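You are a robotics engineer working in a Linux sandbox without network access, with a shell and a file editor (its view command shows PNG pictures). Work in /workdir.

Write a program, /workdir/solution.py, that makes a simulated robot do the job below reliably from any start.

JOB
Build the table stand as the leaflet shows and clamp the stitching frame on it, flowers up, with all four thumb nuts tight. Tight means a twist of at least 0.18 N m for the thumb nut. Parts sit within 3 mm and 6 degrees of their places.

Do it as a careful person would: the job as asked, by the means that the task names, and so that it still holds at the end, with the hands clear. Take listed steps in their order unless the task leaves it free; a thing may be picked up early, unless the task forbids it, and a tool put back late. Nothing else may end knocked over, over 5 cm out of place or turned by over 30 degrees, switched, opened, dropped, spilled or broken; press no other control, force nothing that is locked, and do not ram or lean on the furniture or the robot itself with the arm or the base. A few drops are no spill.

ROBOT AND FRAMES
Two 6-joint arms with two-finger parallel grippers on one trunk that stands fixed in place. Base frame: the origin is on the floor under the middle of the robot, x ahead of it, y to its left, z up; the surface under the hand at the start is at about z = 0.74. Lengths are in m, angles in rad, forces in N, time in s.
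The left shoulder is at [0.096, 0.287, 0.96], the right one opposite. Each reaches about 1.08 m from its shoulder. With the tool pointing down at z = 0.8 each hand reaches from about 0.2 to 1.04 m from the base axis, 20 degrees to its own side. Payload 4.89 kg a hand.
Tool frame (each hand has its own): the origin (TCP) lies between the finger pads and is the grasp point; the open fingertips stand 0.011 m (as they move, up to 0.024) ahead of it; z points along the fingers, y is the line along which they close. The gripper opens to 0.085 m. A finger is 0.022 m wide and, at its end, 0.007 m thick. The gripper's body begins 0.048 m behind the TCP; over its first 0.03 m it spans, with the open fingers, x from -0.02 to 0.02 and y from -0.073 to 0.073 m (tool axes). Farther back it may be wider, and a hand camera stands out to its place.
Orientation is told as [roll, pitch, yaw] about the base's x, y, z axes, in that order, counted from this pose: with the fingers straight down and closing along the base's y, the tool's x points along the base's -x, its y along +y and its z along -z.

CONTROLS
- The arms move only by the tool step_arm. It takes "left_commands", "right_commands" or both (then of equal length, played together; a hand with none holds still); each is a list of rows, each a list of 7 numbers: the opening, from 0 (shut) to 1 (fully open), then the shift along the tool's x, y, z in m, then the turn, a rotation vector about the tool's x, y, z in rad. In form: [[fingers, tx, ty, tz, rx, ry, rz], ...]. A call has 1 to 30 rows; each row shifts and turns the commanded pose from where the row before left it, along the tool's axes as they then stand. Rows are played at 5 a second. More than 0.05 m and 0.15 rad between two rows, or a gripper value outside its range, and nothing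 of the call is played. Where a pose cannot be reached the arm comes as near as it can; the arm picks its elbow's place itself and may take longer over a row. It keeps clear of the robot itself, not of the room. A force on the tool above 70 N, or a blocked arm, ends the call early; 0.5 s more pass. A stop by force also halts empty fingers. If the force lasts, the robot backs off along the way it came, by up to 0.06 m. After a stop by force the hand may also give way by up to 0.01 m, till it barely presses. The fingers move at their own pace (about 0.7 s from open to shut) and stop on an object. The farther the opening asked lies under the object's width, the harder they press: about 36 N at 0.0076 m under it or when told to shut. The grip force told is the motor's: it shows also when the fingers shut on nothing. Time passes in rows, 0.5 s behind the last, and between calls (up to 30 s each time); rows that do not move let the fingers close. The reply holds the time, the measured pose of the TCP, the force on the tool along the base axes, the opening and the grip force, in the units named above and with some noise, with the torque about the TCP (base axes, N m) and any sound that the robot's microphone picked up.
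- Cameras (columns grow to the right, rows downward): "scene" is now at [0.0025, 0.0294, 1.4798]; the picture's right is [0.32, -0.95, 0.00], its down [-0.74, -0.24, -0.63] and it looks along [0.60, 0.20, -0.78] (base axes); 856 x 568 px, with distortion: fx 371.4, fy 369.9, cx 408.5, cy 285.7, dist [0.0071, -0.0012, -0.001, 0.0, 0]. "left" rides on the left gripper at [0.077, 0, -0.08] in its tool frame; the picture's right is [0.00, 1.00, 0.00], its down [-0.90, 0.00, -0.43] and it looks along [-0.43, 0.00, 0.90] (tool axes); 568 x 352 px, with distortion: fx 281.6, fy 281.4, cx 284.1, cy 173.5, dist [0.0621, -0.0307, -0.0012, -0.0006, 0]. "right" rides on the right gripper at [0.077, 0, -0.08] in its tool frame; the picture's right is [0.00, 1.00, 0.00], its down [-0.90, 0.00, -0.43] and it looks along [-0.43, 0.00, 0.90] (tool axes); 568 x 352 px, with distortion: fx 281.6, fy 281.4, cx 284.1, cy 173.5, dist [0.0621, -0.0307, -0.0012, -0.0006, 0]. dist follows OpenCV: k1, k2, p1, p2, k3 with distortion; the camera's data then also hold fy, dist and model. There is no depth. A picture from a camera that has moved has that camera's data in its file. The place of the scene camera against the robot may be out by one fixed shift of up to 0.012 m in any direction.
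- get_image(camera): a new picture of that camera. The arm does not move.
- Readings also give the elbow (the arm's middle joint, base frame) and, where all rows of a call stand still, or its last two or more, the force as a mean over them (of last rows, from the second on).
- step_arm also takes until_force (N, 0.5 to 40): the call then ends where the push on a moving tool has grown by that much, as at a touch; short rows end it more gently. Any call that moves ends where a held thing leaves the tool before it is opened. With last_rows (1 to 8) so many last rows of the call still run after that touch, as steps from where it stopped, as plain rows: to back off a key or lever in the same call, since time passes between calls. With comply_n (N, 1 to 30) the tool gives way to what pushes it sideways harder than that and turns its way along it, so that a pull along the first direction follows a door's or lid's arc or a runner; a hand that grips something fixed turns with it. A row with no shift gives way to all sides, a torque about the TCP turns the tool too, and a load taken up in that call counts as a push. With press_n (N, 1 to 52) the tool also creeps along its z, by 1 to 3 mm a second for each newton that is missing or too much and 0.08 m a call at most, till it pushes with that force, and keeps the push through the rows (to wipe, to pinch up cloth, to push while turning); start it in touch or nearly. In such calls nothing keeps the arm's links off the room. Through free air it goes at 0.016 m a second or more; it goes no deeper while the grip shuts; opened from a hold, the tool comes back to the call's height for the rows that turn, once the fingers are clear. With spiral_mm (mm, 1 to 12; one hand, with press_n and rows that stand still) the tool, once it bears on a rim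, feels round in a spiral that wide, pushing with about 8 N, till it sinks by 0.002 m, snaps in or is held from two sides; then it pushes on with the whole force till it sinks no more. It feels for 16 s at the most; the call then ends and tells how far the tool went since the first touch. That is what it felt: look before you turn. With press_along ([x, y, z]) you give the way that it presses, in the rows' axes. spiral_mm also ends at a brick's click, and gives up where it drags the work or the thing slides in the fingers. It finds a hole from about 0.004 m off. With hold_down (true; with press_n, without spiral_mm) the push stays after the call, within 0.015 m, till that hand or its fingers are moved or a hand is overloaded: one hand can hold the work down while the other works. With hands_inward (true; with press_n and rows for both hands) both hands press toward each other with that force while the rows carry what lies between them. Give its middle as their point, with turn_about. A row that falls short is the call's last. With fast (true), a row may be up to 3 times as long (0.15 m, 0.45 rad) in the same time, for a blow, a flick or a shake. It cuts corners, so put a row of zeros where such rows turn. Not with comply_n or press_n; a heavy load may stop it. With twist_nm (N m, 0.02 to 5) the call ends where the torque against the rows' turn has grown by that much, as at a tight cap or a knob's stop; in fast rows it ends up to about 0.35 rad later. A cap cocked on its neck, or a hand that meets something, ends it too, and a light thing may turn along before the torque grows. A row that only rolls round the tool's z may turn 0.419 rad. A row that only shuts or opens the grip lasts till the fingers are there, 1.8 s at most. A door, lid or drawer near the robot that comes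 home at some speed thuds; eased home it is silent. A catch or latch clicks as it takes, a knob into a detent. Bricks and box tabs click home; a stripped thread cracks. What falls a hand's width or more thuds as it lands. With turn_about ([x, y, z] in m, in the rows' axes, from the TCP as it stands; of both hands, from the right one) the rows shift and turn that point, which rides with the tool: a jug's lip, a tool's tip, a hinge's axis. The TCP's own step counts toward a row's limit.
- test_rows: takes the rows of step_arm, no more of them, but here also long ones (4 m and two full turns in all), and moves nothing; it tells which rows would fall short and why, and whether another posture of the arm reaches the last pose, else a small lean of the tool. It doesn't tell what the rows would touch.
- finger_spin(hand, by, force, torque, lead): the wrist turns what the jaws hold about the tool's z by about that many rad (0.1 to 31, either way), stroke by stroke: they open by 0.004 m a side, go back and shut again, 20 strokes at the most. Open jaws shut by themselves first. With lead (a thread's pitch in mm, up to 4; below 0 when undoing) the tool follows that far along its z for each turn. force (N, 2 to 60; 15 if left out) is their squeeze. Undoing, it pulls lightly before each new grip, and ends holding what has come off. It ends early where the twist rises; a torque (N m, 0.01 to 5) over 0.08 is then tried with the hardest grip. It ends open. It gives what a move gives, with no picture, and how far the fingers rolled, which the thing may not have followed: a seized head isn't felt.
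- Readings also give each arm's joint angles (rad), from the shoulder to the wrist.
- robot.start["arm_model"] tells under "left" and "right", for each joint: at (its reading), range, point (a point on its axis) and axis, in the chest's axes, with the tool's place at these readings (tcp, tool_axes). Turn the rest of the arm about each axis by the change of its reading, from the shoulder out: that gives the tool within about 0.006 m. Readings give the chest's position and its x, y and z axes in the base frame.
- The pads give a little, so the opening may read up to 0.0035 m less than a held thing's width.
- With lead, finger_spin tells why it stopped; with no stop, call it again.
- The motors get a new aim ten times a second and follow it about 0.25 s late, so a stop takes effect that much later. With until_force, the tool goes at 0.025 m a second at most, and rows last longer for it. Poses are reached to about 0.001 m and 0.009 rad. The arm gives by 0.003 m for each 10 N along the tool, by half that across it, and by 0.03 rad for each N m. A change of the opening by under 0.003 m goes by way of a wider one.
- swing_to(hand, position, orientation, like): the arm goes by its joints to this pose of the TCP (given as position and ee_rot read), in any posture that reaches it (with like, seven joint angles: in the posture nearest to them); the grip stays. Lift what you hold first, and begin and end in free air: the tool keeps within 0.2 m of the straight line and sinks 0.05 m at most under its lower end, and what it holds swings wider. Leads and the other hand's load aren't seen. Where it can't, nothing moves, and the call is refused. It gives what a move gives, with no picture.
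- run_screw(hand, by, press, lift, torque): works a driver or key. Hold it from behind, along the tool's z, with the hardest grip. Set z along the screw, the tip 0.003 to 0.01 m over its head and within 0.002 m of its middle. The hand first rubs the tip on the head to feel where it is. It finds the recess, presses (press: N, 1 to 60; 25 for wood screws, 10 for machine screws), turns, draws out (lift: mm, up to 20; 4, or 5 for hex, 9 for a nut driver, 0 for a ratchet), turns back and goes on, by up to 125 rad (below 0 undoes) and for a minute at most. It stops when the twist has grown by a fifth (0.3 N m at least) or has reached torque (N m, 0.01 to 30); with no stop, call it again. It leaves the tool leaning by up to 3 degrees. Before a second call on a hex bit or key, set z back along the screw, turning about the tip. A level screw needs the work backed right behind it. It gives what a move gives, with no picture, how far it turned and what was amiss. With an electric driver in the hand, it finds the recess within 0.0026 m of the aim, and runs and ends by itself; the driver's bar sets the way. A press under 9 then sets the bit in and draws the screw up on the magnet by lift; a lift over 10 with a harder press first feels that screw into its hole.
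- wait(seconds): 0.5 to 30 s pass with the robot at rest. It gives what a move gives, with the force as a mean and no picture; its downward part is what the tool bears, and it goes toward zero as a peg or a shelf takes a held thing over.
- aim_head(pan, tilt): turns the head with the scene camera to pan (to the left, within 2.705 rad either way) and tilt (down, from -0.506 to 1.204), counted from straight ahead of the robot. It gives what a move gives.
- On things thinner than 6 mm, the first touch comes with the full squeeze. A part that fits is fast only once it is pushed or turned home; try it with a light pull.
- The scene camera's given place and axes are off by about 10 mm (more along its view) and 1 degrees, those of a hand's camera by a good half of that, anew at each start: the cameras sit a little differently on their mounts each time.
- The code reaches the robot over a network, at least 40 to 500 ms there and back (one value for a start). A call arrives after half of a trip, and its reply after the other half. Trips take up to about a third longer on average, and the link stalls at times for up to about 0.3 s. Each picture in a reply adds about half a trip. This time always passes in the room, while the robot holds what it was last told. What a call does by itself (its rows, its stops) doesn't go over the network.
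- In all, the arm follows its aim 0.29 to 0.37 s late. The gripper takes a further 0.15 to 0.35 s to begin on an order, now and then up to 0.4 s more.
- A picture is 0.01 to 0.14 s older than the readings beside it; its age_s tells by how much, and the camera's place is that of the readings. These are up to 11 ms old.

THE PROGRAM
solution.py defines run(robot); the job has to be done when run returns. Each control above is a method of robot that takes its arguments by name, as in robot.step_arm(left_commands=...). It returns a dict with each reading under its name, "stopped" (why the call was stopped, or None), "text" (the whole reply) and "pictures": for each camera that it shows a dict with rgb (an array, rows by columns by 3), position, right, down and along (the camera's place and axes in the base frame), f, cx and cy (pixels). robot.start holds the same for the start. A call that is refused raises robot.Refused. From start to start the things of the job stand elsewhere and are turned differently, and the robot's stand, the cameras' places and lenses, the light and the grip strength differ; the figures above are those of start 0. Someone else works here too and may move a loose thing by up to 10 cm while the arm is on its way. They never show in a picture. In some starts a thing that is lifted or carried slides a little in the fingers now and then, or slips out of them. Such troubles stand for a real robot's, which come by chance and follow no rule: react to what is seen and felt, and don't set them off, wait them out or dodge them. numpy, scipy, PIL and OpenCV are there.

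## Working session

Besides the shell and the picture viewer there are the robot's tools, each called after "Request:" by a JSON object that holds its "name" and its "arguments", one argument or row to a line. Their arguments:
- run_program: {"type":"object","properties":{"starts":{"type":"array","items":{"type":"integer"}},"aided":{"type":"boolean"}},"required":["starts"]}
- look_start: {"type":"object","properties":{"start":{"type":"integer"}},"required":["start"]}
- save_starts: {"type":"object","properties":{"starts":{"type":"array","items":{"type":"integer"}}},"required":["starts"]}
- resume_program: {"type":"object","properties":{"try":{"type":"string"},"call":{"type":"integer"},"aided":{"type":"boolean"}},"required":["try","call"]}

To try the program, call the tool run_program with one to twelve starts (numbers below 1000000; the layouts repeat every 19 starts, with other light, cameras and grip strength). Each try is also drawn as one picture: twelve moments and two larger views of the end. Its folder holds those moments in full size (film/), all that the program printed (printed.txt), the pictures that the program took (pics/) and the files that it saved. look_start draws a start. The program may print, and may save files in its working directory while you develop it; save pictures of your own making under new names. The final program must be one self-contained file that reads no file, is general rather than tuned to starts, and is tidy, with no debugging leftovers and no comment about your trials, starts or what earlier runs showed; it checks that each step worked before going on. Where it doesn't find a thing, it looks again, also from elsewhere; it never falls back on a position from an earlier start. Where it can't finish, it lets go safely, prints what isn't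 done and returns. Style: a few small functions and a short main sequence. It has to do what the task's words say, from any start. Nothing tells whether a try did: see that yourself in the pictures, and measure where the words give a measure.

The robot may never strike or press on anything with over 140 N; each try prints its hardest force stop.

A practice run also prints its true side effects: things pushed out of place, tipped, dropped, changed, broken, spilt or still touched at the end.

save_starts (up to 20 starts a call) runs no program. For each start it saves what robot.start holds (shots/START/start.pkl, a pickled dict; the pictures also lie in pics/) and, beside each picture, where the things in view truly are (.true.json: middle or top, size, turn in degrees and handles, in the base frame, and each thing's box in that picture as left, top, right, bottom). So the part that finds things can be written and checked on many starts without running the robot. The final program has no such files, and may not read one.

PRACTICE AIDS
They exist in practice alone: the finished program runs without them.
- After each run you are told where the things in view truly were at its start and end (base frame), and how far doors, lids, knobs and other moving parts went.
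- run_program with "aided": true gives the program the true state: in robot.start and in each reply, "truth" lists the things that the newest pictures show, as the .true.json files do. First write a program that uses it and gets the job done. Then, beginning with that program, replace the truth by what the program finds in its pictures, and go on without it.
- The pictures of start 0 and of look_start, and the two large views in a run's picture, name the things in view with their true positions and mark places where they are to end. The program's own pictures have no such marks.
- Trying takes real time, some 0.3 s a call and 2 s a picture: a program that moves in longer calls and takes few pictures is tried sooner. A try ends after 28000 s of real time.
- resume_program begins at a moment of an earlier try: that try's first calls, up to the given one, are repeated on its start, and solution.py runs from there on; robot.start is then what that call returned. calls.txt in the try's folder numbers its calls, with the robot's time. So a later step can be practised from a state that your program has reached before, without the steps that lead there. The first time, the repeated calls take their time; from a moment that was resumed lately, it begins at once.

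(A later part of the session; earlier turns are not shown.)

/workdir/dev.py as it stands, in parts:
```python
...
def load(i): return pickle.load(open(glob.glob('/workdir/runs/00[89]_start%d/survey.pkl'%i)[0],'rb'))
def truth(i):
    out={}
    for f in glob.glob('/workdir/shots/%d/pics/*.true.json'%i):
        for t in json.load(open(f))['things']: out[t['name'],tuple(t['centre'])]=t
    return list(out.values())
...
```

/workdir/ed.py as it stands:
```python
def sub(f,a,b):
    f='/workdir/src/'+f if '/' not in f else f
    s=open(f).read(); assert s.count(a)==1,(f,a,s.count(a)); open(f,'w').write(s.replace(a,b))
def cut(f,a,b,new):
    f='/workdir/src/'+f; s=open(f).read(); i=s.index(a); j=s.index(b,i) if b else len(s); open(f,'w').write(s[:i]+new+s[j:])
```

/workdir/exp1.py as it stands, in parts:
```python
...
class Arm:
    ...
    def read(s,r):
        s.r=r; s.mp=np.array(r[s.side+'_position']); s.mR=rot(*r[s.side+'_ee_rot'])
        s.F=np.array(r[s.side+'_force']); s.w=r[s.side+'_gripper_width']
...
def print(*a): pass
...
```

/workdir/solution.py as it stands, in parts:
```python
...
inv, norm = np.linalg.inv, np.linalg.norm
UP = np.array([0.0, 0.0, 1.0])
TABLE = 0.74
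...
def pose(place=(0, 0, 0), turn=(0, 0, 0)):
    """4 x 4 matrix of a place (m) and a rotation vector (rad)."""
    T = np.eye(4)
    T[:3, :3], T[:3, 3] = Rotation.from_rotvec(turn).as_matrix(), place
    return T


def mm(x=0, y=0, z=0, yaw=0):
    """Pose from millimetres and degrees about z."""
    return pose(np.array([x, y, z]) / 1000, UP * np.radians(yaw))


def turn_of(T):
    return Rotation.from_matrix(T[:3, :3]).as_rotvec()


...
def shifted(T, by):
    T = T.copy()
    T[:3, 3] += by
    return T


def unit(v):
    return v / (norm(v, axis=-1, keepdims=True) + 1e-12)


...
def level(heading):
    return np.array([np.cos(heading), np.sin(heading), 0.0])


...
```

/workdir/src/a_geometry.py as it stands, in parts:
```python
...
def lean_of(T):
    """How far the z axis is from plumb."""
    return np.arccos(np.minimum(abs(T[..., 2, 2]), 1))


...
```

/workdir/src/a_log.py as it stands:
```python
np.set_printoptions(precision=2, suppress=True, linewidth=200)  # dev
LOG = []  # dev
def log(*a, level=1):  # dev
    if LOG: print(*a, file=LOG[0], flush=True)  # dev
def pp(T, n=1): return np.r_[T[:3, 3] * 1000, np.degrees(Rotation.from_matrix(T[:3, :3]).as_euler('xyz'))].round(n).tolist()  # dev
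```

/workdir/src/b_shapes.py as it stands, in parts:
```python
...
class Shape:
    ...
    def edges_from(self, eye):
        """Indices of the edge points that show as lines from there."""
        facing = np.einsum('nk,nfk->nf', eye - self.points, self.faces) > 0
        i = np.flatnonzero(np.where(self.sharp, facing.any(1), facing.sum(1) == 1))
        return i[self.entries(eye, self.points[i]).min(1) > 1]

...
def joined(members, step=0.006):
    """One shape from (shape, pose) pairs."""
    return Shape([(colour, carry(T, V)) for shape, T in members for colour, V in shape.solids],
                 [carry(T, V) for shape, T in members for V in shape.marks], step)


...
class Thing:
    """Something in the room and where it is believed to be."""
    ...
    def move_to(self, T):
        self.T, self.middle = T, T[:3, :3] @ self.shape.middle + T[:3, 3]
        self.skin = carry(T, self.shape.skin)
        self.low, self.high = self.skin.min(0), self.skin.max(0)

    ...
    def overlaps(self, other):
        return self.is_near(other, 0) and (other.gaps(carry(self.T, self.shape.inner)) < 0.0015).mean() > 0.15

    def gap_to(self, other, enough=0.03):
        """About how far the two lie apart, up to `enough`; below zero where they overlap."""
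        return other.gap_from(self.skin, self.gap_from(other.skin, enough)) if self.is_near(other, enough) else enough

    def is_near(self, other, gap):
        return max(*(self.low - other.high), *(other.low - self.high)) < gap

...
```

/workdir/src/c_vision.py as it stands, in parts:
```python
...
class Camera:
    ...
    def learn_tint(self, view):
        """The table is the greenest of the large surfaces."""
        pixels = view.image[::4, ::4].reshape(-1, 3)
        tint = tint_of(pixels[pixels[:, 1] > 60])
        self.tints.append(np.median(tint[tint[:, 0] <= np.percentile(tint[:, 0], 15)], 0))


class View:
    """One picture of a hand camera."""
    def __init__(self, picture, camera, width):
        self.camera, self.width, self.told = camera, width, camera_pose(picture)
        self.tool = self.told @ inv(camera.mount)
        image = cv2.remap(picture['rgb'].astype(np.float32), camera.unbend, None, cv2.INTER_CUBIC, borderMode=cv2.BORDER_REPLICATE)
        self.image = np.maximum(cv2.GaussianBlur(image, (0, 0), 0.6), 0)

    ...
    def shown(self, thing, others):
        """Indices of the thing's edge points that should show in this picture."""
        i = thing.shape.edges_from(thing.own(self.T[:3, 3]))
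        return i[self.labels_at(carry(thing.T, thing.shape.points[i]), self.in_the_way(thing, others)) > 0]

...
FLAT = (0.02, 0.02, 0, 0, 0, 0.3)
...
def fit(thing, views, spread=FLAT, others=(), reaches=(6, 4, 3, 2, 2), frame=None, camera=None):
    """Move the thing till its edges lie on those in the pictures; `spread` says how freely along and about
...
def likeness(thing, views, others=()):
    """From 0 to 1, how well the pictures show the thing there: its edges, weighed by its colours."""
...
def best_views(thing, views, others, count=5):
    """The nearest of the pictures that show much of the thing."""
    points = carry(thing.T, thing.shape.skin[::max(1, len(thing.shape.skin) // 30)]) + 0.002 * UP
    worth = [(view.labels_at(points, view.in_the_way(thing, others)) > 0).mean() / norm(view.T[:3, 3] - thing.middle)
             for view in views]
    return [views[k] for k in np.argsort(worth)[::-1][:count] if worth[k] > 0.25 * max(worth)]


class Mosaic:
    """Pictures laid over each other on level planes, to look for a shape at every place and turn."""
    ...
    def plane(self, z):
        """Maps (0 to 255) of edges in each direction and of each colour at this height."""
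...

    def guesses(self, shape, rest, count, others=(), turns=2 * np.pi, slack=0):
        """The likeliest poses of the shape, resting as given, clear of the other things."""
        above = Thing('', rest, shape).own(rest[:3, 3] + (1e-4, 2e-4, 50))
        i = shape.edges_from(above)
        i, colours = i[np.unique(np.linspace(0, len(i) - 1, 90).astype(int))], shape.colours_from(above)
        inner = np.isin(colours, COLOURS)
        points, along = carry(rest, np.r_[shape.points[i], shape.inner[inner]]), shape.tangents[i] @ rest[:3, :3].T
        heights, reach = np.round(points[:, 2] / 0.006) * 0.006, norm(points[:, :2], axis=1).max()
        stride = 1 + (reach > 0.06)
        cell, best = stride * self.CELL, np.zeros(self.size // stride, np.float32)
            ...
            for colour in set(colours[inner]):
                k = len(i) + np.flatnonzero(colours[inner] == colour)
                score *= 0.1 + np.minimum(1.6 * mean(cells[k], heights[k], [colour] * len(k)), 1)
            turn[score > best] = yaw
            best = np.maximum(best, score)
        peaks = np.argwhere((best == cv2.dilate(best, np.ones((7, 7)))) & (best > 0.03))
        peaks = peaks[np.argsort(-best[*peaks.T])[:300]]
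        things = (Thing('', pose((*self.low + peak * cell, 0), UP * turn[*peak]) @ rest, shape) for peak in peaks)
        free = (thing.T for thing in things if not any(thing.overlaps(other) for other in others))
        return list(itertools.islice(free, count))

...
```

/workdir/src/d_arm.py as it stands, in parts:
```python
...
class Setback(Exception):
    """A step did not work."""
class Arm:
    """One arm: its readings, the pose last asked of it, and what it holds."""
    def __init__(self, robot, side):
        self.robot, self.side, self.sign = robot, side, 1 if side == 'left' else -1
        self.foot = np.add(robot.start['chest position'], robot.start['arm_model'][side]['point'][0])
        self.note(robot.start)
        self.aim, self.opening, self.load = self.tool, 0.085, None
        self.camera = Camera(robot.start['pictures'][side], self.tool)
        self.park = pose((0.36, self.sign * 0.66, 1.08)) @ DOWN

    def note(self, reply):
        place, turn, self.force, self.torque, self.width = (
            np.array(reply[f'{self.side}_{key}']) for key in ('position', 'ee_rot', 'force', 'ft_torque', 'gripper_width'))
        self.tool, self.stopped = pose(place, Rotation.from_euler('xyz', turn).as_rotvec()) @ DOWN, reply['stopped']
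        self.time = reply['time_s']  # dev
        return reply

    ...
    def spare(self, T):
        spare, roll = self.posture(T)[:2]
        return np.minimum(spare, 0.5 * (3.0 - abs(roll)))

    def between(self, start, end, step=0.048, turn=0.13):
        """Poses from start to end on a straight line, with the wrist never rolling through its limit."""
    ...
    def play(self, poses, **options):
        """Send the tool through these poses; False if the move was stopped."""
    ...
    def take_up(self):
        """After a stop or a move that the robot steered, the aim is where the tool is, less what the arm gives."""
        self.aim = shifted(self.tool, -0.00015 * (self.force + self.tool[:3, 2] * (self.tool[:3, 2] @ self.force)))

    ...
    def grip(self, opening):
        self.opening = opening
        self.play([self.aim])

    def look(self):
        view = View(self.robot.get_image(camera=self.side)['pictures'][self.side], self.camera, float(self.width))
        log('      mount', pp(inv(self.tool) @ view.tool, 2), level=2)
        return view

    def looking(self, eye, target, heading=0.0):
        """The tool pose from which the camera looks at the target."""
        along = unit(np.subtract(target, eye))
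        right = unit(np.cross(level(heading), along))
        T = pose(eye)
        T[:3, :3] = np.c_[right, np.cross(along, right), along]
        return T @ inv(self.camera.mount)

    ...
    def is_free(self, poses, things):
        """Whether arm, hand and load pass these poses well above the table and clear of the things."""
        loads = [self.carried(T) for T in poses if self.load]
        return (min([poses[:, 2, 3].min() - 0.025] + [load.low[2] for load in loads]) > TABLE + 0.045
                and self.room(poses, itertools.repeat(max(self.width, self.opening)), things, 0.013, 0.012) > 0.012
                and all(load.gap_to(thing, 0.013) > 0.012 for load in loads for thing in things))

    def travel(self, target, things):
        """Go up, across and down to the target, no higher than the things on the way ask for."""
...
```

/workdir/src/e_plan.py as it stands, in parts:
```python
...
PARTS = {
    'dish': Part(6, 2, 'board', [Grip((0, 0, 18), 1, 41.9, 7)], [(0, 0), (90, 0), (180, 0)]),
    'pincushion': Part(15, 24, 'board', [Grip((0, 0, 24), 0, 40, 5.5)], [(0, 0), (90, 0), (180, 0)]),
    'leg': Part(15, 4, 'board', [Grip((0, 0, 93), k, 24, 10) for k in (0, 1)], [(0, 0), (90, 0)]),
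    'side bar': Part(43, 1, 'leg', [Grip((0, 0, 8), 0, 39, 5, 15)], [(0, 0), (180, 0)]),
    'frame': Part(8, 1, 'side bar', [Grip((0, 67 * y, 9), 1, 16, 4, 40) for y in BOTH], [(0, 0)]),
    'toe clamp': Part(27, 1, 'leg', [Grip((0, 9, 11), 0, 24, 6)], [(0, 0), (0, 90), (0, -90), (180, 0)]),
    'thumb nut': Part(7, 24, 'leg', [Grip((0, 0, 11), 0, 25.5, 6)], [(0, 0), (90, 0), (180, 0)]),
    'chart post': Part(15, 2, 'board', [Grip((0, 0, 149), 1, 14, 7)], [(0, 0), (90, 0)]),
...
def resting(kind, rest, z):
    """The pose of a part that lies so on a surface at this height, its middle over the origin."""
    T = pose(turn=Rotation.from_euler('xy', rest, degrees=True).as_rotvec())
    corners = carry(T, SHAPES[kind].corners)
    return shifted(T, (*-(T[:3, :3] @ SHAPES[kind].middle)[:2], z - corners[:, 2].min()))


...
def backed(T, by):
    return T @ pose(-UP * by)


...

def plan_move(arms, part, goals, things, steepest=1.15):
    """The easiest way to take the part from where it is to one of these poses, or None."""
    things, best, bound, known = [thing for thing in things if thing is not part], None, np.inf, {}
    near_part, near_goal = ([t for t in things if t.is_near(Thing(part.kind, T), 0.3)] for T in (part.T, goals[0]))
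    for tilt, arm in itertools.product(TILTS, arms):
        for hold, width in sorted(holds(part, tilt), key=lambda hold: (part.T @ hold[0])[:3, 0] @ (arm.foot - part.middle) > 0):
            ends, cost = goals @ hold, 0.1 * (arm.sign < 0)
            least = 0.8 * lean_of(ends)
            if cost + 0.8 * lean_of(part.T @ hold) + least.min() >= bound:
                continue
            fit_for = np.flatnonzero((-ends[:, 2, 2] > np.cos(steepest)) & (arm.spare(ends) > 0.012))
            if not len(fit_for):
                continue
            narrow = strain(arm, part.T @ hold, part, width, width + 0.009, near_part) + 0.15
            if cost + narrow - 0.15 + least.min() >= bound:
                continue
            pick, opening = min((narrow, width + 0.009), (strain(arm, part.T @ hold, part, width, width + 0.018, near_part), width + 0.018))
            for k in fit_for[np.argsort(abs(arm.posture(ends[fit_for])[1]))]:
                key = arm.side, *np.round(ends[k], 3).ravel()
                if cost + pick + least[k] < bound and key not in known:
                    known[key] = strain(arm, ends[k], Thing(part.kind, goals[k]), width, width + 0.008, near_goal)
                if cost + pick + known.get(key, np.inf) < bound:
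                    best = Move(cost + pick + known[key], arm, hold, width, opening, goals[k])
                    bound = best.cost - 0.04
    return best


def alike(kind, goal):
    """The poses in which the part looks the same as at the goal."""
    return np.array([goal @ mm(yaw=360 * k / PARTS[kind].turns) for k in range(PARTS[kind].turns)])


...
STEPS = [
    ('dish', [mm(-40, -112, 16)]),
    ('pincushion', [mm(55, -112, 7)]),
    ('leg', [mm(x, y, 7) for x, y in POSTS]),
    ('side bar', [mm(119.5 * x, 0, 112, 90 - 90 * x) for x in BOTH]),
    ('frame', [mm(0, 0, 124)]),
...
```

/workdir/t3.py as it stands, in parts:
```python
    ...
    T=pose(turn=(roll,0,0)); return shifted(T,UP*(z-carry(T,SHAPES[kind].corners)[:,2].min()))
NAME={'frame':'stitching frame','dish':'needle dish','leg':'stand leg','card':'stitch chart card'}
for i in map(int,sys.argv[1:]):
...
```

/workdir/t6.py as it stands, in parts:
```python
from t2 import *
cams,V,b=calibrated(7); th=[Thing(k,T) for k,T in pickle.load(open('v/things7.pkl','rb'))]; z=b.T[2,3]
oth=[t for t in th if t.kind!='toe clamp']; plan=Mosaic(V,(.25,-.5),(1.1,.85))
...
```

```bash
cd /workdir && export OMP_NUM_THREADS=1 OPENBLAS_NUM_THREADS=1; python - <<'E'
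from ed import *
sub('c_vision.py','def guesses(self, shape, rest, count, others=(), turns=2 * np.pi, slack=0):\n        """The likeliest poses of the shape, resting as given, clear of the other things."""','def guesses(self, shape, rest, others=(), turns=2 * np.pi, slack=0):\n        """Poses of the shape, resting as given and clear of the other things, the likeliest first."""')
cut('c_vision.py',"        free = (thing.T for thing",None,'''        return (thing.T for thing in things if not any(thing.overlaps(other) for other in others))

    def search(self, model, outline, rests, others, count, least):
        """Up to `count` things like the model that the pictures show, the likeliest first."""
        spins = [model.kind in ROUND and lean_of(rest) < 0.1 for rest in rests]
        guesses = [self.guesses(outline, rest, others, 1e-3 if spin else 2 * np.pi) for rest, spin in zip(rests, spins)]
        found, kept = [], []
        for rank in range(2 * count + 10):
            for T, spin in zip((next(guess, None) for guess in guesses), spins):
                if T is not None:
                    middle, views = pose(Thing('', T, outline).middle), best_views(Thing('', T, model.shape), self.views, others)
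                    for half_turn in (0, np.pi)[:2 - spin]:
                        thing = Thing(model.kind, middle @ pose(turn=UP * half_turn) @ inv(middle) @ T, model.shape)
                        fit(thing, views, FLAT, others, (4, 3, 2) if outline is model.shape else (12, 8, 6, 4, 3, 2))
                        found.append((likeness(thing, views, others), thing))
            kept = []
            for score, thing in sorted(found, key=lambda pair: -pair[0]):
                if score > least and not any(thing.overlaps(other) for _, other in kept):
                    kept.append((score, thing))
            if rank > count and len(kept) >= count and kept[count - 1][0] > least + 0.12:
                break
        log('  search', model.kind, rank, [(round(s, 2), pp(t.T, 0)) for s, t in kept[:count + 1]])
        return [thing for _, thing in kept[:count]]
''')
sub('d_arm.py',"self.aim, self.opening, self.load = self.tool, 0.085, None","self.aim, self.opening, self.load, self.parked = self.tool, 0.085, None, False")
sub('e_plan.py',"[(0, 0), (90, 0), (180, 0)]),\n    'leg'","[(0, 0), (45.4, 0), (90, 0), (180, 0)]),\n    'leg'")
E
cat > src/f_bench.py <<'E'


# ---------------------------------------------------------------- knowing where things are

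LOOSE = {'frame': 1, 'side bar': 2, 'dish': 1, 'pincushion': 1, 'holder': 1, 'toe clamp': 4, 'thumb nut': 4}
AREA = (0.25, -0.5), (1.1, 0.85)


class Bench:
    """The two arms and what is known of the things on the table."""

    def __init__(self, robot):
        self.arms = [Arm(robot, side) for side in ('left', 'right')]
        self.board = Thing('board', np.eye(4))
        self.all = [self.board, Thing('leaflet', np.eye(4))]
        for rack, *contents in RACKS:
            self.all += [rack := Thing(*rack)] + [Thing(kind, T, on=rack) for kind, T in contents]
        self.all += [Thing(kind, np.eye(4)) for kind, count in LOOSE.items() for _ in range(count)]
        self.lost, self.spots = [thing for thing in self.all if not thing.on], []

    def known(self, *without):
        """The things whose places are known, but for these and what rides on them."""
        gone = [*self.lost, *without]
        return [thing for thing in self.all if thing not in gone and thing.on not in gone]

    def whole(self, base):
        """A thing and what rides on it, as one."""
        riders = [(thing.shape, inv(base.T) @ thing.T) for thing in self.all if thing.on is base]
        return Thing(base.kind, base.T, joined([(base.shape, np.eye(4))] + riders) if riders else base.shape)

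    def shift(self, base, T):
        change = T @ inv(base.T)
        for thing in self.all:
            if base in (thing, thing.on):
                thing.move_to(change @ thing.T)

    def lose(self, thing):
        thing.on = None
        self.lost += [thing] * (thing not in self.lost)

    def use(self, arm=None):
        """Take the other arm out of the way."""
        for other in self.arms:
            if other is not arm and not other.parked:
                other.travel(other.park, self.known())
            other.parked = other is not arm
        return arm

    def survey(self, arm):
        """Pictures of this arm's half of the table from high up."""
        views, rows = [], [(0.45, 0), (0.58, 0.06), (0.68, 0.15)]
        self.use(arm).opening = 0.085
        for y, order in zip((0.15 + 0.43 * arm.sign, 0.13 + 0.15 * arm.sign), (1, -1)):
            for x, ahead in rows[::order]:
                arm.travel(arm.looking((x, y, 1.15), (x + ahead, y, TABLE)), self.known())
                views.append(arm.look())
        return views

    def circle(self, arm, point):
        """Pictures of a place from four sides."""
        views, toward = [], unit((arm.foot - point) * (1, 1, 0))
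        self.use(arm).opening = 0.085
        for turn, back in ((-1.9, 0.12), (-0.6, 0.2), (0.6, 0.06), (1.9, 0.12)):
            heading = np.arctan2(-toward[1], -toward[0]) + turn
            for k, height in itertools.product(np.arange(0, 0.4, 0.02), (1.06, 1.12)):
                eye = point * (1, 1, 0) + k * toward - back * level(heading) + UP * height
                T = arm.looking(eye, point + 0.3 * k * toward - 0.02 * level(heading), heading)
                if arm.spare(T) > 0.02 and arm.is_free(T[None], self.known()):
                    arm.travel(T, self.known())
                    views.append(arm.look())
                    break
        return views

    def find_board(self, camera, views):
        """The bare board, as a camera shows it that is still to be corrected."""
        found = []
        for T in itertools.islice(Mosaic(views, *AREA).guesses(self.board.shape, pose(UP * TABLE), (), np.pi / 2, 3), 4):
            board = fit(Thing('board', T), views, reaches=(12, 8, 6, 4, 3), camera=camera)
            found.append((likeness(board, views), board.T))
            camera.fix = np.eye(4)
        log('  board', [(round(s, 2), pp(T)) for s, T in found])
        return max(found, key=lambda pair: pair[0], default=(0, None))

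    def calibrate(self, arm):
        """Survey the table, and correct the hand camera by the board's edges, seen from all sides."""
        views, spread = self.survey(arm), (0.02, 0.02, 0.003, 0, 0, 0.1)
        for view in views:
            arm.camera.learn_tint(view)
        score, T = self.find_board(arm.camera, views) if self.board in self.lost else (1, self.board.T)
        if score < 0.45:
            raise Setback('the board is not found')
        near = self.circle(arm, T[:3, 3] + 0.011 * UP)
        board = fit(Thing('board', T), near, spread, reaches=(16, 12, 8, 6, 4), camera=arm.camera)
        board = max((Thing('board', board.T @ mm(yaw=90 * k)) for k in range(4)), key=lambda thing: likeness(thing, near))
        fit(board, views + near, spread, reaches=(4, 3, 2, 2, 2), camera=arm.camera)
        log('  calibrated', arm.side, pp(board.T), round(likeness(board, near), 2), pp(arm.camera.fix))
        if likeness(board, near) < 0.75:
            arm.camera.fix = np.eye(4)
            self.lose(self.board)
            raise Setback('the board is not where it was seen')
        self.board.move_to(board.T)
        self.lost = [thing for thing in self.lost if thing is not self.board]
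        for view in views + near:
            del view.labels
        return views + near

    def rests(self, kind, thorough):
        """The ways in which a thing may lie on the table, in the holder, on the board or on the frame's cloth."""
        ways = PARTS[kind].rests if kind in PARTS and (thorough or kind == 'pincushion') else [(0, 0)]
        heights = [0] + [0.022] * (thorough and kind in PARTS)
        heights += [0.127] * (thorough and any(thing.kind == 'frame' and thing.on for thing in self.all))
        places = [*itertools.product(ways, heights)] + [((0, 0), 0.007)] * (kind == 'pincushion')
        return [resting(kind, way, self.board.T[2, 3] + height) for way, height in places]

    def seek(self, views, thorough):
        """Look for the lost things in these pictures."""
        mosaic = Mosaic(views, *AREA)
        for kind in dict.fromkeys(thing.kind for thing in self.lost):
            lost = [thing for thing in self.lost if thing.kind == kind]
            outline, least = (LEAFLET_FOOT, 0.25) if kind == 'leaflet' else (SHAPES[kind], 0.45)
            found = mosaic.search(self.whole(lost[0]), outline, self.rests(kind, thorough), self.known(), len(lost), least)
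            for thing, seen in zip(lost, found):
                self.shift(thing, seen.T)
                self.lost.remove(thing)
        return mosaic

    def get_to_know(self):
        """Correct both cameras, then find every thing and the bare places of the table."""
        views = []
        for arm in self.arms:
            views += keep_trying(3, self.calibrate, arm)
        self.spots = self.seek(views, False).bare_spots(self.board.T[2, 3])
        if self.lost:
            self.seek(views, True)

    def review(self, views):
        """Drop from the known things those that these pictures should show but don't, and look for them anew."""
        for base in [thing for thing in self.known() if not thing.on]:
            whole, others = self.whole(base), self.known(base)
            near = best_views(whole, views, others, 3)
            if near and len(near[0].shown(whole, others)) > 0.25 * len(whole.shape.edges_from(whole.own(near[0].T[:3, 3]))) + 12:
                score = likeness(fit(whole, near, FLAT, others), near, others)
                log('  review', base.kind, round(score, 2), pp(inv(base.T) @ whole.T))
                if score > (0.2 if base.kind == 'leaflet' else 0.4):
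                    self.shift(base, whole.T)
                else:
                    self.lose(base)
        if self.lost:
            self.seek(views, True)

    def look_again(self, point, wanted):
        """Look round a place, and over the whole table if a wanted kind of thing is still lost."""
        arm = min(self.arms, key=lambda arm: norm(arm.foot - point) + 0.1 * arm.parked)
        views = self.circle(arm, point * (1, 1, 0) + UP * TABLE)
        self.review(views)
        if any(thing.kind in wanted for thing in self.lost):
            self.review(views + [view for arm in self.arms for view in self.survey(arm)])


def keep_trying(times, action, *arguments):
    for left in range(times)[::-1]:
        try:
            return action(*arguments)
        except Setback as setback:
            log('SETBACK', setback)
            if not left:
                raise
E
cat > src/g_job.py <<'E'


# ---------------------------------------------------------------- picking and putting

def misfit(part, T):
    """How far the part is from this pose: its shift in metres and its turn in radians."""
    turn = turn_of(inv(T) @ part.T)
    return norm(part.middle - Thing(part.kind, T).middle), norm(turn[:2] if part.kind in ROUND else turn)


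def measure(bench, part, view):
    """Correct a lying part's pose by a close picture."""
    others, upright = bench.known(part), lean_of(part.T) < 0.2
    tilt, spin = 0.06 * bool(part.on or not upright), 0.3 * (part.kind not in ROUND or not upright)
    seen = fit(Thing(part.kind, part.T), [view], (0.004, 0.004, 0.0003, tilt, tilt, spin), others, (12, 8, 6, 4, 3, 2, 2))
    score = likeness(seen, [view], others)
    log('  seen', round(score, 2), pp(inv(part.T) @ seen.T))
    if score < 0.45:
        bench.lose(part.on if part.on and likeness(bench.whole(part.on), [view], bench.known(part.on)) < 0.4 else part)
        raise Setback(f'the {part.kind} is not where it was')
    moved = misfit(seen, part.T)
    part.move_to(seen.T)
    return moved[0] < 0.004 and moved[1] < 0.08


def pick(bench, part, move):
    """Look at the part from close by, grip it and lift it off."""
    arm = bench.use(move.arm)
    arm.opening = move.opening
    arm.travel(backed(part.T @ move.hold, 0.075), bench.known())
    if not measure(bench, part, arm.look()):
        arm.move(backed(part.T @ move.hold, 0.075))
        measure(bench, part, arm.look())
    T = part.T @ move.hold
    arm.move(backed(T, 0.05), T, until_force=8)
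    miss = (inv(T) @ arm.tool)[:3, 3] * (1, 0, 1)
    arm.grip(0)
    log('  gripped', round(float(arm.width) * 1000, 1), 'of', move.width * 1000, 'miss', miss * 1000, arm.force, arm.time)
    if not max(move.width - 0.004, 0.0007) < arm.width < move.width + 0.003:
        raise Setback(f'the {part.kind} is not in the grip')
    bench.lose(part)
    arm.load = Thing(part.kind, inv(move.hold @ pose(miss)))
    arm.move(shifted(arm.aim, UP * 0.03), step=0.011)


def measure_in_hand(bench, arm, view):
    """Correct where the held part sits in the fingers; gives it as it stands in the room."""
    roll, turn = (0.04, 0.01) if arm.load.kind == 'frame' else (0.005, 0.005)
    spread, found = (0.002, 0.0003, 0.002, roll, 0.05, turn), []
    for slide, pitch in itertools.product((0, 0.005), (0, -0.2, 0.2)):
        T = pose(-UP * slide) @ view.tool @ pose(turn=(0, pitch, 0)) @ arm.load.T
        held = fit(Thing(arm.load.kind, T), [view], spread, (), (8, 6, 4, 3, 2, 2), view.tool)
        found.append((likeness(held, [view]), held))
        if found[0][0] > 0.7:
            break
    score, held = max(found, key=lambda pair: pair[0])
    log('  in hand', np.round([s for s, _ in found], 2), pp(inv(view.tool) @ held.T @ inv(arm.load.T)))
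    if score < 0.35:
        raise Setback(f'the {held.kind} is not seen in the hand')
    arm.load.move_to(inv(view.tool) @ held.T)
    return held


def measure_stand(bench, view, held):
    """Correct the stand's pose by the board and what is plugged into it."""
    firm = [bench.board] + [t for t in bench.known() if t.on is bench.board and PARTS[t.kind].base == 'board']
    others = [thing for thing in bench.known() if thing not in firm] + [held]
    stand = Thing('board', bench.board.T, joined([(t.shape, inv(bench.board.T) @ t.T) for t in firm], 0.004))
    fit(stand, [view], (0.001, 0.001, 0, 0, 0, 0.005), others, (6, 4, 3, 2, 2))
    score = likeness(stand, [view], others)
    log('  stand', round(score, 2), len(view.shown(stand, others)), pp(inv(bench.board.T) @ stand.T, 2))
    if score < 0.35:
        raise Setback('the stand is not where it was')
    bench.shift(bench.board, stand.T)


def peck(arm, T, depth):
    """Feel for the opening round where it was seen, with the tool to end at T; gives the pose at which it is found."""
    arm.move(shifted(T, UP * (depth + 0.003)), step=0.01)
    force, torque, wide = arm.force, arm.torque, arm.load.shape.radius > 0.1
    for k in range(9):
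        here = shifted(T, 0.0005 * np.sqrt(k) * level(2.4 * k))
        above, below = (shifted(here, UP * (depth + z)) for z in (0.003, -0.0045))
        arm.play([above] * 2 * (k > 0) + arm.between(above, below, 0.003) + [below] * 2)
        push, twist = arm.force[2] - force[2], norm(arm.torque - torque)
        log('    peck', k, pp(pose(-T[:3, 3]) @ arm.tool @ inv(T) @ pose(T[:3, 3]), 2), 'F', arm.force - force, 'M', arm.torque - torque, arm.time)
        if arm.stopped:
            raise Setback(f'the {arm.side} arm was stopped: {arm.stopped}')
        if push < 3 and twist < 0.12 if wide else push < 8:
            return here
        arm.play([above])


def lower(arm, T):
    """Lower the load till it sits with the tool at T; False if it sticks higher up."""
    for force in (10, 20):
        arm.play(arm.between(arm.aim, shifted(T, -0.0015 * UP), 0.003) + [shifted(T, -0.0015 * UP)] * 2, until_force=force)
        log('    lower', pp(pose(-T[:3, 3]) @ arm.tool @ inv(T) @ pose(T[:3, 3]), 2), arm.force, arm.torque, arm.time)
        if arm.tool[2, 3] < T[2, 3] + 0.002:
            return True
    return False


def screw_on(arm, T, depth):
    """Set the nut on the stud and turn it down till it is tight."""
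    arm.move(shifted(T, UP * (depth + 0.003)), step=0.01)
    force = arm.force
    arm.play([shifted(T, UP * (depth - z)) for z in (0, 0.002, 0.002, 0.002)])
    log('    on stud', (arm.tool - T)[:3, 3] * 1000, arm.force - force)
    for _ in range(5):
        reply = arm.note(arm.robot.finger_spin(hand=arm.side, by=31, force=15, torque=0.26, lead=1))
        arm.take_up()
        log('    spin', (arm.tool - T)[:3, 3] * 1000, arm.force, arm.torque, arm.width, arm.time, arm.stopped, tail(reply))
        if arm.stopped or 'stopped' in reply['text']:
            break
    return arm.width > 0.02


def let_go(arm, opening):
    """Open the fingers and draw back."""
    arm.load = None
    arm.grip(max(opening, float(arm.width)))
    arm.move(backed(arm.aim, 0.025), backed(arm.aim, 0.085), step=0.03)


def put(bench, part, move):
    """Fit the held part into its place on the stand, and see that it sits there."""
    arm, place, depth = move.arm, inv(bench.board.T) @ move.goal, PARTS[part.kind].depth / 1000

    def seated():
        return bench.board.T @ place @ inv(arm.load.T)

    arm.travel(shifted(seated(), UP * (depth + 0.015)), bench.known())
    for _ in range(4):
        view = arm.look()
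        measure_stand(bench, view, measure_in_hand(bench, arm, view))
        if part.kind == 'thumb nut':
            if screw_on(arm, seated(), depth):
                break
            raise Setback('the nut did not take')
        T = peck(arm, seated(), depth)
        if T is not None and lower(arm, T):
            break
        arm.move(shifted(seated(), UP * (depth + 0.015)), step=0.01)
    else:
        raise Setback(f'the {part.kind} does not go in')
    let_go(arm, move.width + 0.008)
    view, goal, others = arm.look(), bench.board.T @ place, bench.known()
    seen = fit(Thing(part.kind, goal), [view], (0.002, 0.002, 0.0005, 0.01, 0.01, 0.1 * (part.kind not in ROUND)), others)
    score, (shift, turn) = likeness(seen, [view], others), misfit(seen, goal)
    log('  placed', round(score, 2), pp(inv(goal) @ seen.T), arm.time)
    part.move_to(goal if PARTS[part.kind].base == 'board' else seen.T)
    bench.lost.remove(part)
    part.on = bench.board


def plan_set_down(bench, part, goals):
    """A move to a bare place of the table from which the part can go on to one of the goals, or None."""
    things, height = bench.known(part), bench.board.T[2, 3]
    for rest, spot in itertools.product(PARTS[part.kind].rests[:-1] or [(0, 0)], bench.spots[:5]):
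        stops = [pose((*spot, 0), UP * yaw) @ resting(part.kind, rest, height) for yaw in np.arange(12) * np.pi / 6]
        stops = [T for T in stops if all(Thing(part.kind, T).gap_to(thing) > 0.01 for thing in things)]
        while stops and (move := plan_move(bench.arms, part, np.array(stops), things)):
            if plan_move(bench.arms, Thing(part.kind, move.goal), goals, things):
                return move
            stops = [T for T in stops if not np.allclose(T, move.goal)]


def set_down(bench, part, arm, goal, opening):
    """Put the held part on the table."""
    arm.travel(shifted(goal @ inv(arm.load.T), UP * 0.02), bench.known())
    measure_in_hand(bench, arm, arm.look())
    T = goal @ inv(arm.load.T)
    arm.play(arm.between(arm.aim, shifted(T, UP * 0.004), 0.005) + [shifted(T, UP * z / 1000) for z in range(3, -5, -1)], until_force=4)
    part.move_to(goal)
    bench.lost.remove(part)
    let_go(arm, opening)


def mount(bench, kind, place):
    """Take one part of this kind to this place of the stand, by way of the table if it needs another grip."""
    for _ in range(3):
        goals = alike(kind, bench.board.T @ place)
        parts = [thing for thing in bench.known() if thing.kind == kind and thing.on is not bench.board]
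        moves = [(plan_move(bench.arms, part, goals, bench.known()), part) for part in parts]
        move, part = min((pair for pair in moves if pair[0]), key=lambda pair: pair[0].cost, default=(None, None))
        log(kind, pp(place, 0), [m and round(m.cost, 2) for m, _ in moves], move and (move.arm.side, pp(part.T), pp(inv(move.hold)), move.opening))
        if move:
            pick(bench, part, move)
            return put(bench, part, move)
        move, part = next(((move, part) for part in parts if (move := plan_set_down(bench, part, goals))), (None, None))
        if not move:
            raise Setback(f'no {kind} can be taken')
        log('  via', move.arm.side, round(move.cost, 2), pp(part.T), pp(move.goal), pp(inv(move.hold)))
        pick(bench, part, move)
        set_down(bench, part, move.arm, move.goal, move.width + 0.008)
    raise Setback(f'the {kind} gets no good grip')


def run(robot):
    robot = dev_start(robot)  # dev
    bench = Bench(robot)
    if not dev_restore(bench):  # dev
        bench.get_to_know()
    for kind, places in STEPS:
        for place in sorted(places, key=lambda T: -norm((bench.board.T @ T)[:3, 3] - bench.arms[0].foot)):
            if any(t.on is bench.board and t.kind == kind and norm((bench.board.T @ place - t.T)[:3, 3]) < 0.02 for t in bench.all): continue  # dev
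            dev_save(bench, kind)  # dev
            if kind == STOP_AT: return  # dev
            mount(bench, kind, place)
    bench.use()
E
python - <<'E'
from ed import *
sub('c_vision.py','''    def guesses(self''','''    def bare_spots(self, z):
        """The middles of the widest bare places of the table."""
        room = cv2.distanceTransform((self.plane(z)['table'] > 80).astype(np.uint8), cv2.DIST_L2, 5) * self.CELL
        peaks = np.argwhere((room == cv2.dilate(room, np.ones((31, 31)))) & (room > 0.03))
        return [self.low + peak * self.CELL for peak in sorted(peaks, key=lambda peak: -room[*peak])]

    def guesses(self''')
sub('e_plan.py',"def plan_move(arms, part, goals, things, steepest=1.15):","def plan_move(arms, part, goals, things):")
sub('e_plan.py',"    near_part, near_goal =","    steepest = 0.03 if part.kind == 'thumb nut' and goals[0, 2, 3] > TABLE + 0.1 else 1.15\n    near_part, near_goal =")
sub('e_plan.py',"[t for t in things if t.is_near(Thing(part.kind, T), 0.3)] for T in (part.T, goals[0]))","[t for t in things if t.is_near(at, 0.3)] for at in (part, Thing(part.kind, goals[0])))")
open('/workdir/src/a_log.py','w').write('''import os, pickle, time  # dev
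np.set_printoptions(precision=2, suppress=True, linewidth=200)  # dev
LOG, CALLS, STOP_AT, RESUME = [], [0, 0], None, None  # dev
def log(*a, level=1):  # dev
    if LOG: print(*a, file=LOG[0], flush=True)  # dev
def pp(T, n=1): return np.r_[T[:3, 3] * 1000, np.degrees(Rotation.from_matrix(T[:3, :3]).as_euler('xyz'))].round(n).tolist()  # dev
def tail(r): return [l for l in r['text'].split('\\n') if not l.startswith(('left_', 'right_', 'chest', 'head', 'time_s'))]  # dev
class Counting:  # dev
    def __init__(s, robot): s.r, s.start, s.Refused = robot, robot.start, robot.Refused  # dev
    def __getattr__(s, name):  # dev
        def call(**k):  # dev
            r = getattr(s.r, name)(**k); CALLS[0] += 1  # dev
            if 'heard' in r.get('text', ''): log('   HEARD', tail(r))  # dev
            return r  # dev
        return call  # dev
def dev_start(robot):  # dev
    LOG.append(open('log.txt', 'w')); os.makedirs('st', exist_ok=True); CALLS.append(time.time())  # dev
    if RESUME: robot.start = {**pickle.load(open(os.path.dirname(RESUME) + '/start.pkl', 'rb')), 'now': robot.start}  # dev
    pickle.dump({k: v for k, v in robot.start.items() if k != 'now'}, open('st/start.pkl', 'wb'))  # dev
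    return Counting(robot)  # dev
def dev_save(b, tag):  # dev
    log('==== call', CALLS[0], 'cpu', round(time.process_time()), 'real', round(time.time() - CALLS[2]))  # dev
    pickle.dump(([(t.T, t.on and b.all.index(t.on), t in b.lost) for t in b.all], b.spots, [(a.aim, a.opening, a.parked, a.camera.fix, a.camera.tints) for a in b.arms], CALLS[0]), open('st/%04d.pkl' % CALLS[0], 'wb'))  # dev
def dev_restore(b, path=None):  # dev
    if not (path or RESUME): return False  # dev
    things, b.spots, arms, CALLS[0] = pickle.load(open(path or RESUME, 'rb')); b.lost = []  # dev
    for t, (T, on, lost) in zip(b.all, things): t.move_to(T); t.on = None if on is None else b.all[on]; b.lost += [t] * lost  # dev
    for a, s in zip(b.arms, arms):  # dev
        a.aim, a.opening, a.parked, a.camera.fix, a.camera.tints = s  # dev
        if 'left_position' in a.robot.start.get('now', {}): a.note(a.robot.start['now'])  # dev
    return True  # dev
def dev_view(view):  # dev
    if LOG: CALLS[1] += 1; log('      pic', CALLS[1], 'call', CALLS[0]); pickle.dump((view.picture, view.width), open('st/p%03d.pkl' % CALLS[1], 'wb'))  # dev
''')
sub('c_vision.py',"        self.tool = self.told @ inv(camera.mount)\n","        self.tool = self.told @ inv(camera.mount)\n        self.picture = picture  # dev\n")
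sub('d_arm.py',"        log('      mount', pp(inv(self.tool) @ view.tool, 2), level=2)\n","        log('      mount', pp(inv(self.tool) @ view.tool, 2), level=2)\n        dev_view(view)  # dev\n")
open('/workdir/build.py','w').write('''import glob,sys,re
src=''.join(open(f).read() for f in sorted(glob.glob('/workdir/src/[a-z]_*.py')))
args=dict(a.split('=',1) for a in sys.argv[1:] if '=' in a)
if 'final' in sys.argv:
    src=''.join(l for l in src.splitlines(True) if not l.rstrip().endswith('# dev') and not l.lstrip().startswith('log('))
else:
    src=src.replace("[], [0, 0], None, None  # dev","[], [0, 0], %r, %r  # dev"%(args.get('stop'),args.get('resume')))
compile(src,'solution.py','exec'); open('/workdir/solution.py','w').write(src); print(len(src.splitlines()),'lines')
''')
E
cat > t7.py <<'E'
# offline: replay saved survey pictures through Bench, then plan everything
import dev
from dev import *
class R: pass
dev.LOG.append(open('v/t7.txt','w'))
for i in map(int,sys.argv[1:]):
    o,s=load(i); r=R(); r.start=s; b=Bench(r); t0=time.time()
    pics=lambda arm,tag:[View(p,arm.camera,.085) for t,side,p,_ in o if t==tag and side==arm.side]
    b.survey=lambda arm:pics(arm,'survey'); b.circle=lambda arm,p:pics(arm,'calib'); log('START',i)
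    b.get_to_know(); line=['lost',str([t.kind for t in b.lost]),'spots',str(len(b.spots)),'t%d'%(time.time()-t0)]; t0=time.time()
    pickle.dump(([(t.T, t.on and b.all.index(t.on), t in b.lost) for t in b.all], b.spots, [(a.aim, a.opening, a.parked, a.camera.fix, a.camera.tints) for a in b.arms], 0), open('v/bench%d.pkl'%i,'wb'))
    NAME={'frame':'stitching frame','dish':'needle dish','leg':'stand leg','card':'stitch chart card'}
    for t in b.known():
        c=[q for q in truth(i) if q['name']==NAME.get(t.kind,t.kind)]
        if c and (e:=min(norm((t.middle-q['centre'])[:2]) for q in c))>.003: line.append('%s off %d'%(t.kind,e*1000))
    print(i,*line,flush=True)
E
cat > t5.py <<'E'
from dev import *
class R: pass
for i in map(int,sys.argv[1:]):
    o,s=load(i); r=R(); r.start=s; b=Bench(r); dev_restore(b,'v/bench%d.pkl'%i); t0=time.time(); line=[]
    show=lambda m,p:'%s%.1f%s'%(m.arm.side[0].upper(),m.cost,'' if max(lean_of(p.T@m.hold),lean_of(m.goal@m.hold))<.1 else '/%d,%d'%(np.degrees(lean_of(p.T@m.hold)),np.degrees(lean_of(m.goal@m.hold))))
    for kind,gs in STEPS:
        line.append(kind.split()[-1][:4])
        for g in sorted(gs,key=lambda T:-norm((b.board.T@T)[:3,3]-b.arms[0].foot)):
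            goals=alike(kind,b.board.T@g); parts=[t for t in b.known() if t.kind==kind and t.on is not b.board]
            for _ in range(2):
                m,p=min(((m,p) for p in parts if (m:=plan_move(b.arms,p,goals,b.known()))),key=lambda x:x[0].cost,default=(None,None))
                if m: line.append(show(m,p)); p.move_to(m.goal); p.on=b.board; break
                m,p=next(((m,p) for p in parts if (m:=plan_set_down(b,p,goals))),(None,None))
                if not m: line.append('NONE'); break
                line.append('via(%s %d)'%(show(m,p),np.degrees(np.arccos(m.goal[2,2])))); p.move_to(m.goal)
    print(i,' '.join(line),'t',round(time.time()-t0),flush=True)
E
python t7.py 0 && cat v/t7.txt | cut -c1-250 && python t5.py 0
```

```text
0 lost [] spots 125 t27
START 0
  board [(0.64, [633.0, 268.7, 740.0, 0.0, 0.0, 89.9]), (0.2, [932.3, 270.1, 740.0, 0.0, 0.0, 89.0]), (0.16, [960.2, 275.5, 740.0, 0.0, 0.0, 85.9]), (0.18, [844.9, 263.9, 740.0, 0.0, 0.0, -0.7])]
  calibrated left [631.7, 260.1, 739.1, 0.0, 0.0, -90.0] 0.94 [1.9, -1.7, -10.2, -0.8, 0.2, 0.4]
  calibrated right [631.6, 259.5, 739.9, 0.0, 0.0, -90.0] 0.86 [3.1, 2.7, -12.5, 0.4, -0.2, -0.1]
  search leaflet 2 [(0.43, [1043.0, 318.0, 740.0, 0.0, 0.0, -86.0]), (0.27, [319.0, 644.0, 740.0, 0.0, 0.0, 93.0])]
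  search leg rack 2 [(0.72, [695.0, -57.0, 740.0, 0.0, 0.0, -93.0])]
  search post rack 2 [(0.69, [782.0, -53.0, 740.0, 0.0, 0.0, -90.0])]
  search frame 2 [(0.79, [518.0, 570.0, 740.0, 0.0, 0.0, -87.0])]
  search side bar 3 [(0.9, [840.0, 361.0, 740.0, 0.0, 0.0, 7.0]), (0.87, [717.0, 621.0, 740.0, 0.0, 0.0, 44.0])]
  search dish 2 [(0.66, [530.0, -79.0, 740.0, 0.0, 0.0, -22.0])]
  search pincushion 2 [(0.82, [835.0, 148.0, 740.0, 0.0, 0.0, -6.0])]
  search holder 2 [(0.8, [616.0, -110.0, 740.0, 0.0, 0.0, 90.0])]
  search toe clamp 5 [(0.76, [612.0, 64.0, 740.0, 0.0, 0.0, 176.0]), (0.74, [444.0, -68.0, 740.0, 0.0, 0.0, -149.0]), (0.72, [435.0, 227.0, 740.0, 0.0, 0.0, 1.0]), (0.7, [457.0, 11.0, 740.0, 0.0, 0.0, 134.0])]
  search thumb nut 5 [(0.68, [452.0, 70.0, 740.0, 0.0, 0.0, 2.0]), (0.66, [614.0, -10.0, 740.0, 0.0, 0.0, -3.0]), (0.62, [453.0, 170.0, 740.0, 0.0, 0.0, -9.0]), (0.6, [506.0, -158.0, 740.0, 0.0, 0.0, 11.0])]
0 dish L0.1 pinc L0.3 leg L0.0 L0.0 L0.0 L0.3/12,12 bar L0.2 L0.2 fram L0.1 clam L0.3 L0.3 L0.3 L0.3 nut L0.2 L0.2 L0.2 L0.2 post L0.5/12,12 card L0.7/12,12 t 16
```

```bash
cd /workdir && export OMP_NUM_THREADS=1 OPENBLAS_NUM_THREADS=1; python - <<'E'
from ed import *
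sub('f_bench.py',"""        self.board.move_to(board.T)
        self.lost = [thing for thing in self.lost if thing is not self.board]
""","""        if self.board in self.lost:
            self.found(self.board, board.T)
""")
sub('f_bench.py',"""    def use(self""","""    def found(self, thing, T):
        self.shift(thing, T)
        self.lost.remove(thing)

    def use(self""")
sub('f_bench.py',"""                self.shift(thing, seen.T)
                self.lost.remove(thing)
""","""                self.found(thing, seen.T)
""")
sub('g_job.py',"""    part.move_to(goal if PARTS[part.kind].base == 'board' else seen.T)
    bench.lost.remove(part)
""","""    bench.found(part, goal if PARTS[part.kind].base == 'board' else seen.T)
""")
sub('g_job.py',"""    part.move_to(goal)
    bench.lost.remove(part)
""","""    bench.found(part, goal)
""")
E
python build.py stop="side bar"; (nice python t7.py 1 2 3 4 5 6 7 8 9 10 11 12 13 14 15 16 17 18 > v/a.txt 2>&1; nice python t5.py 1 2 3 4 5 6 7 8 9 10 11 12 13 14 15 16 17 18 > v/b.txt 2>&1) > /dev/null 2>&1 &
```

```text
1194 lines
```

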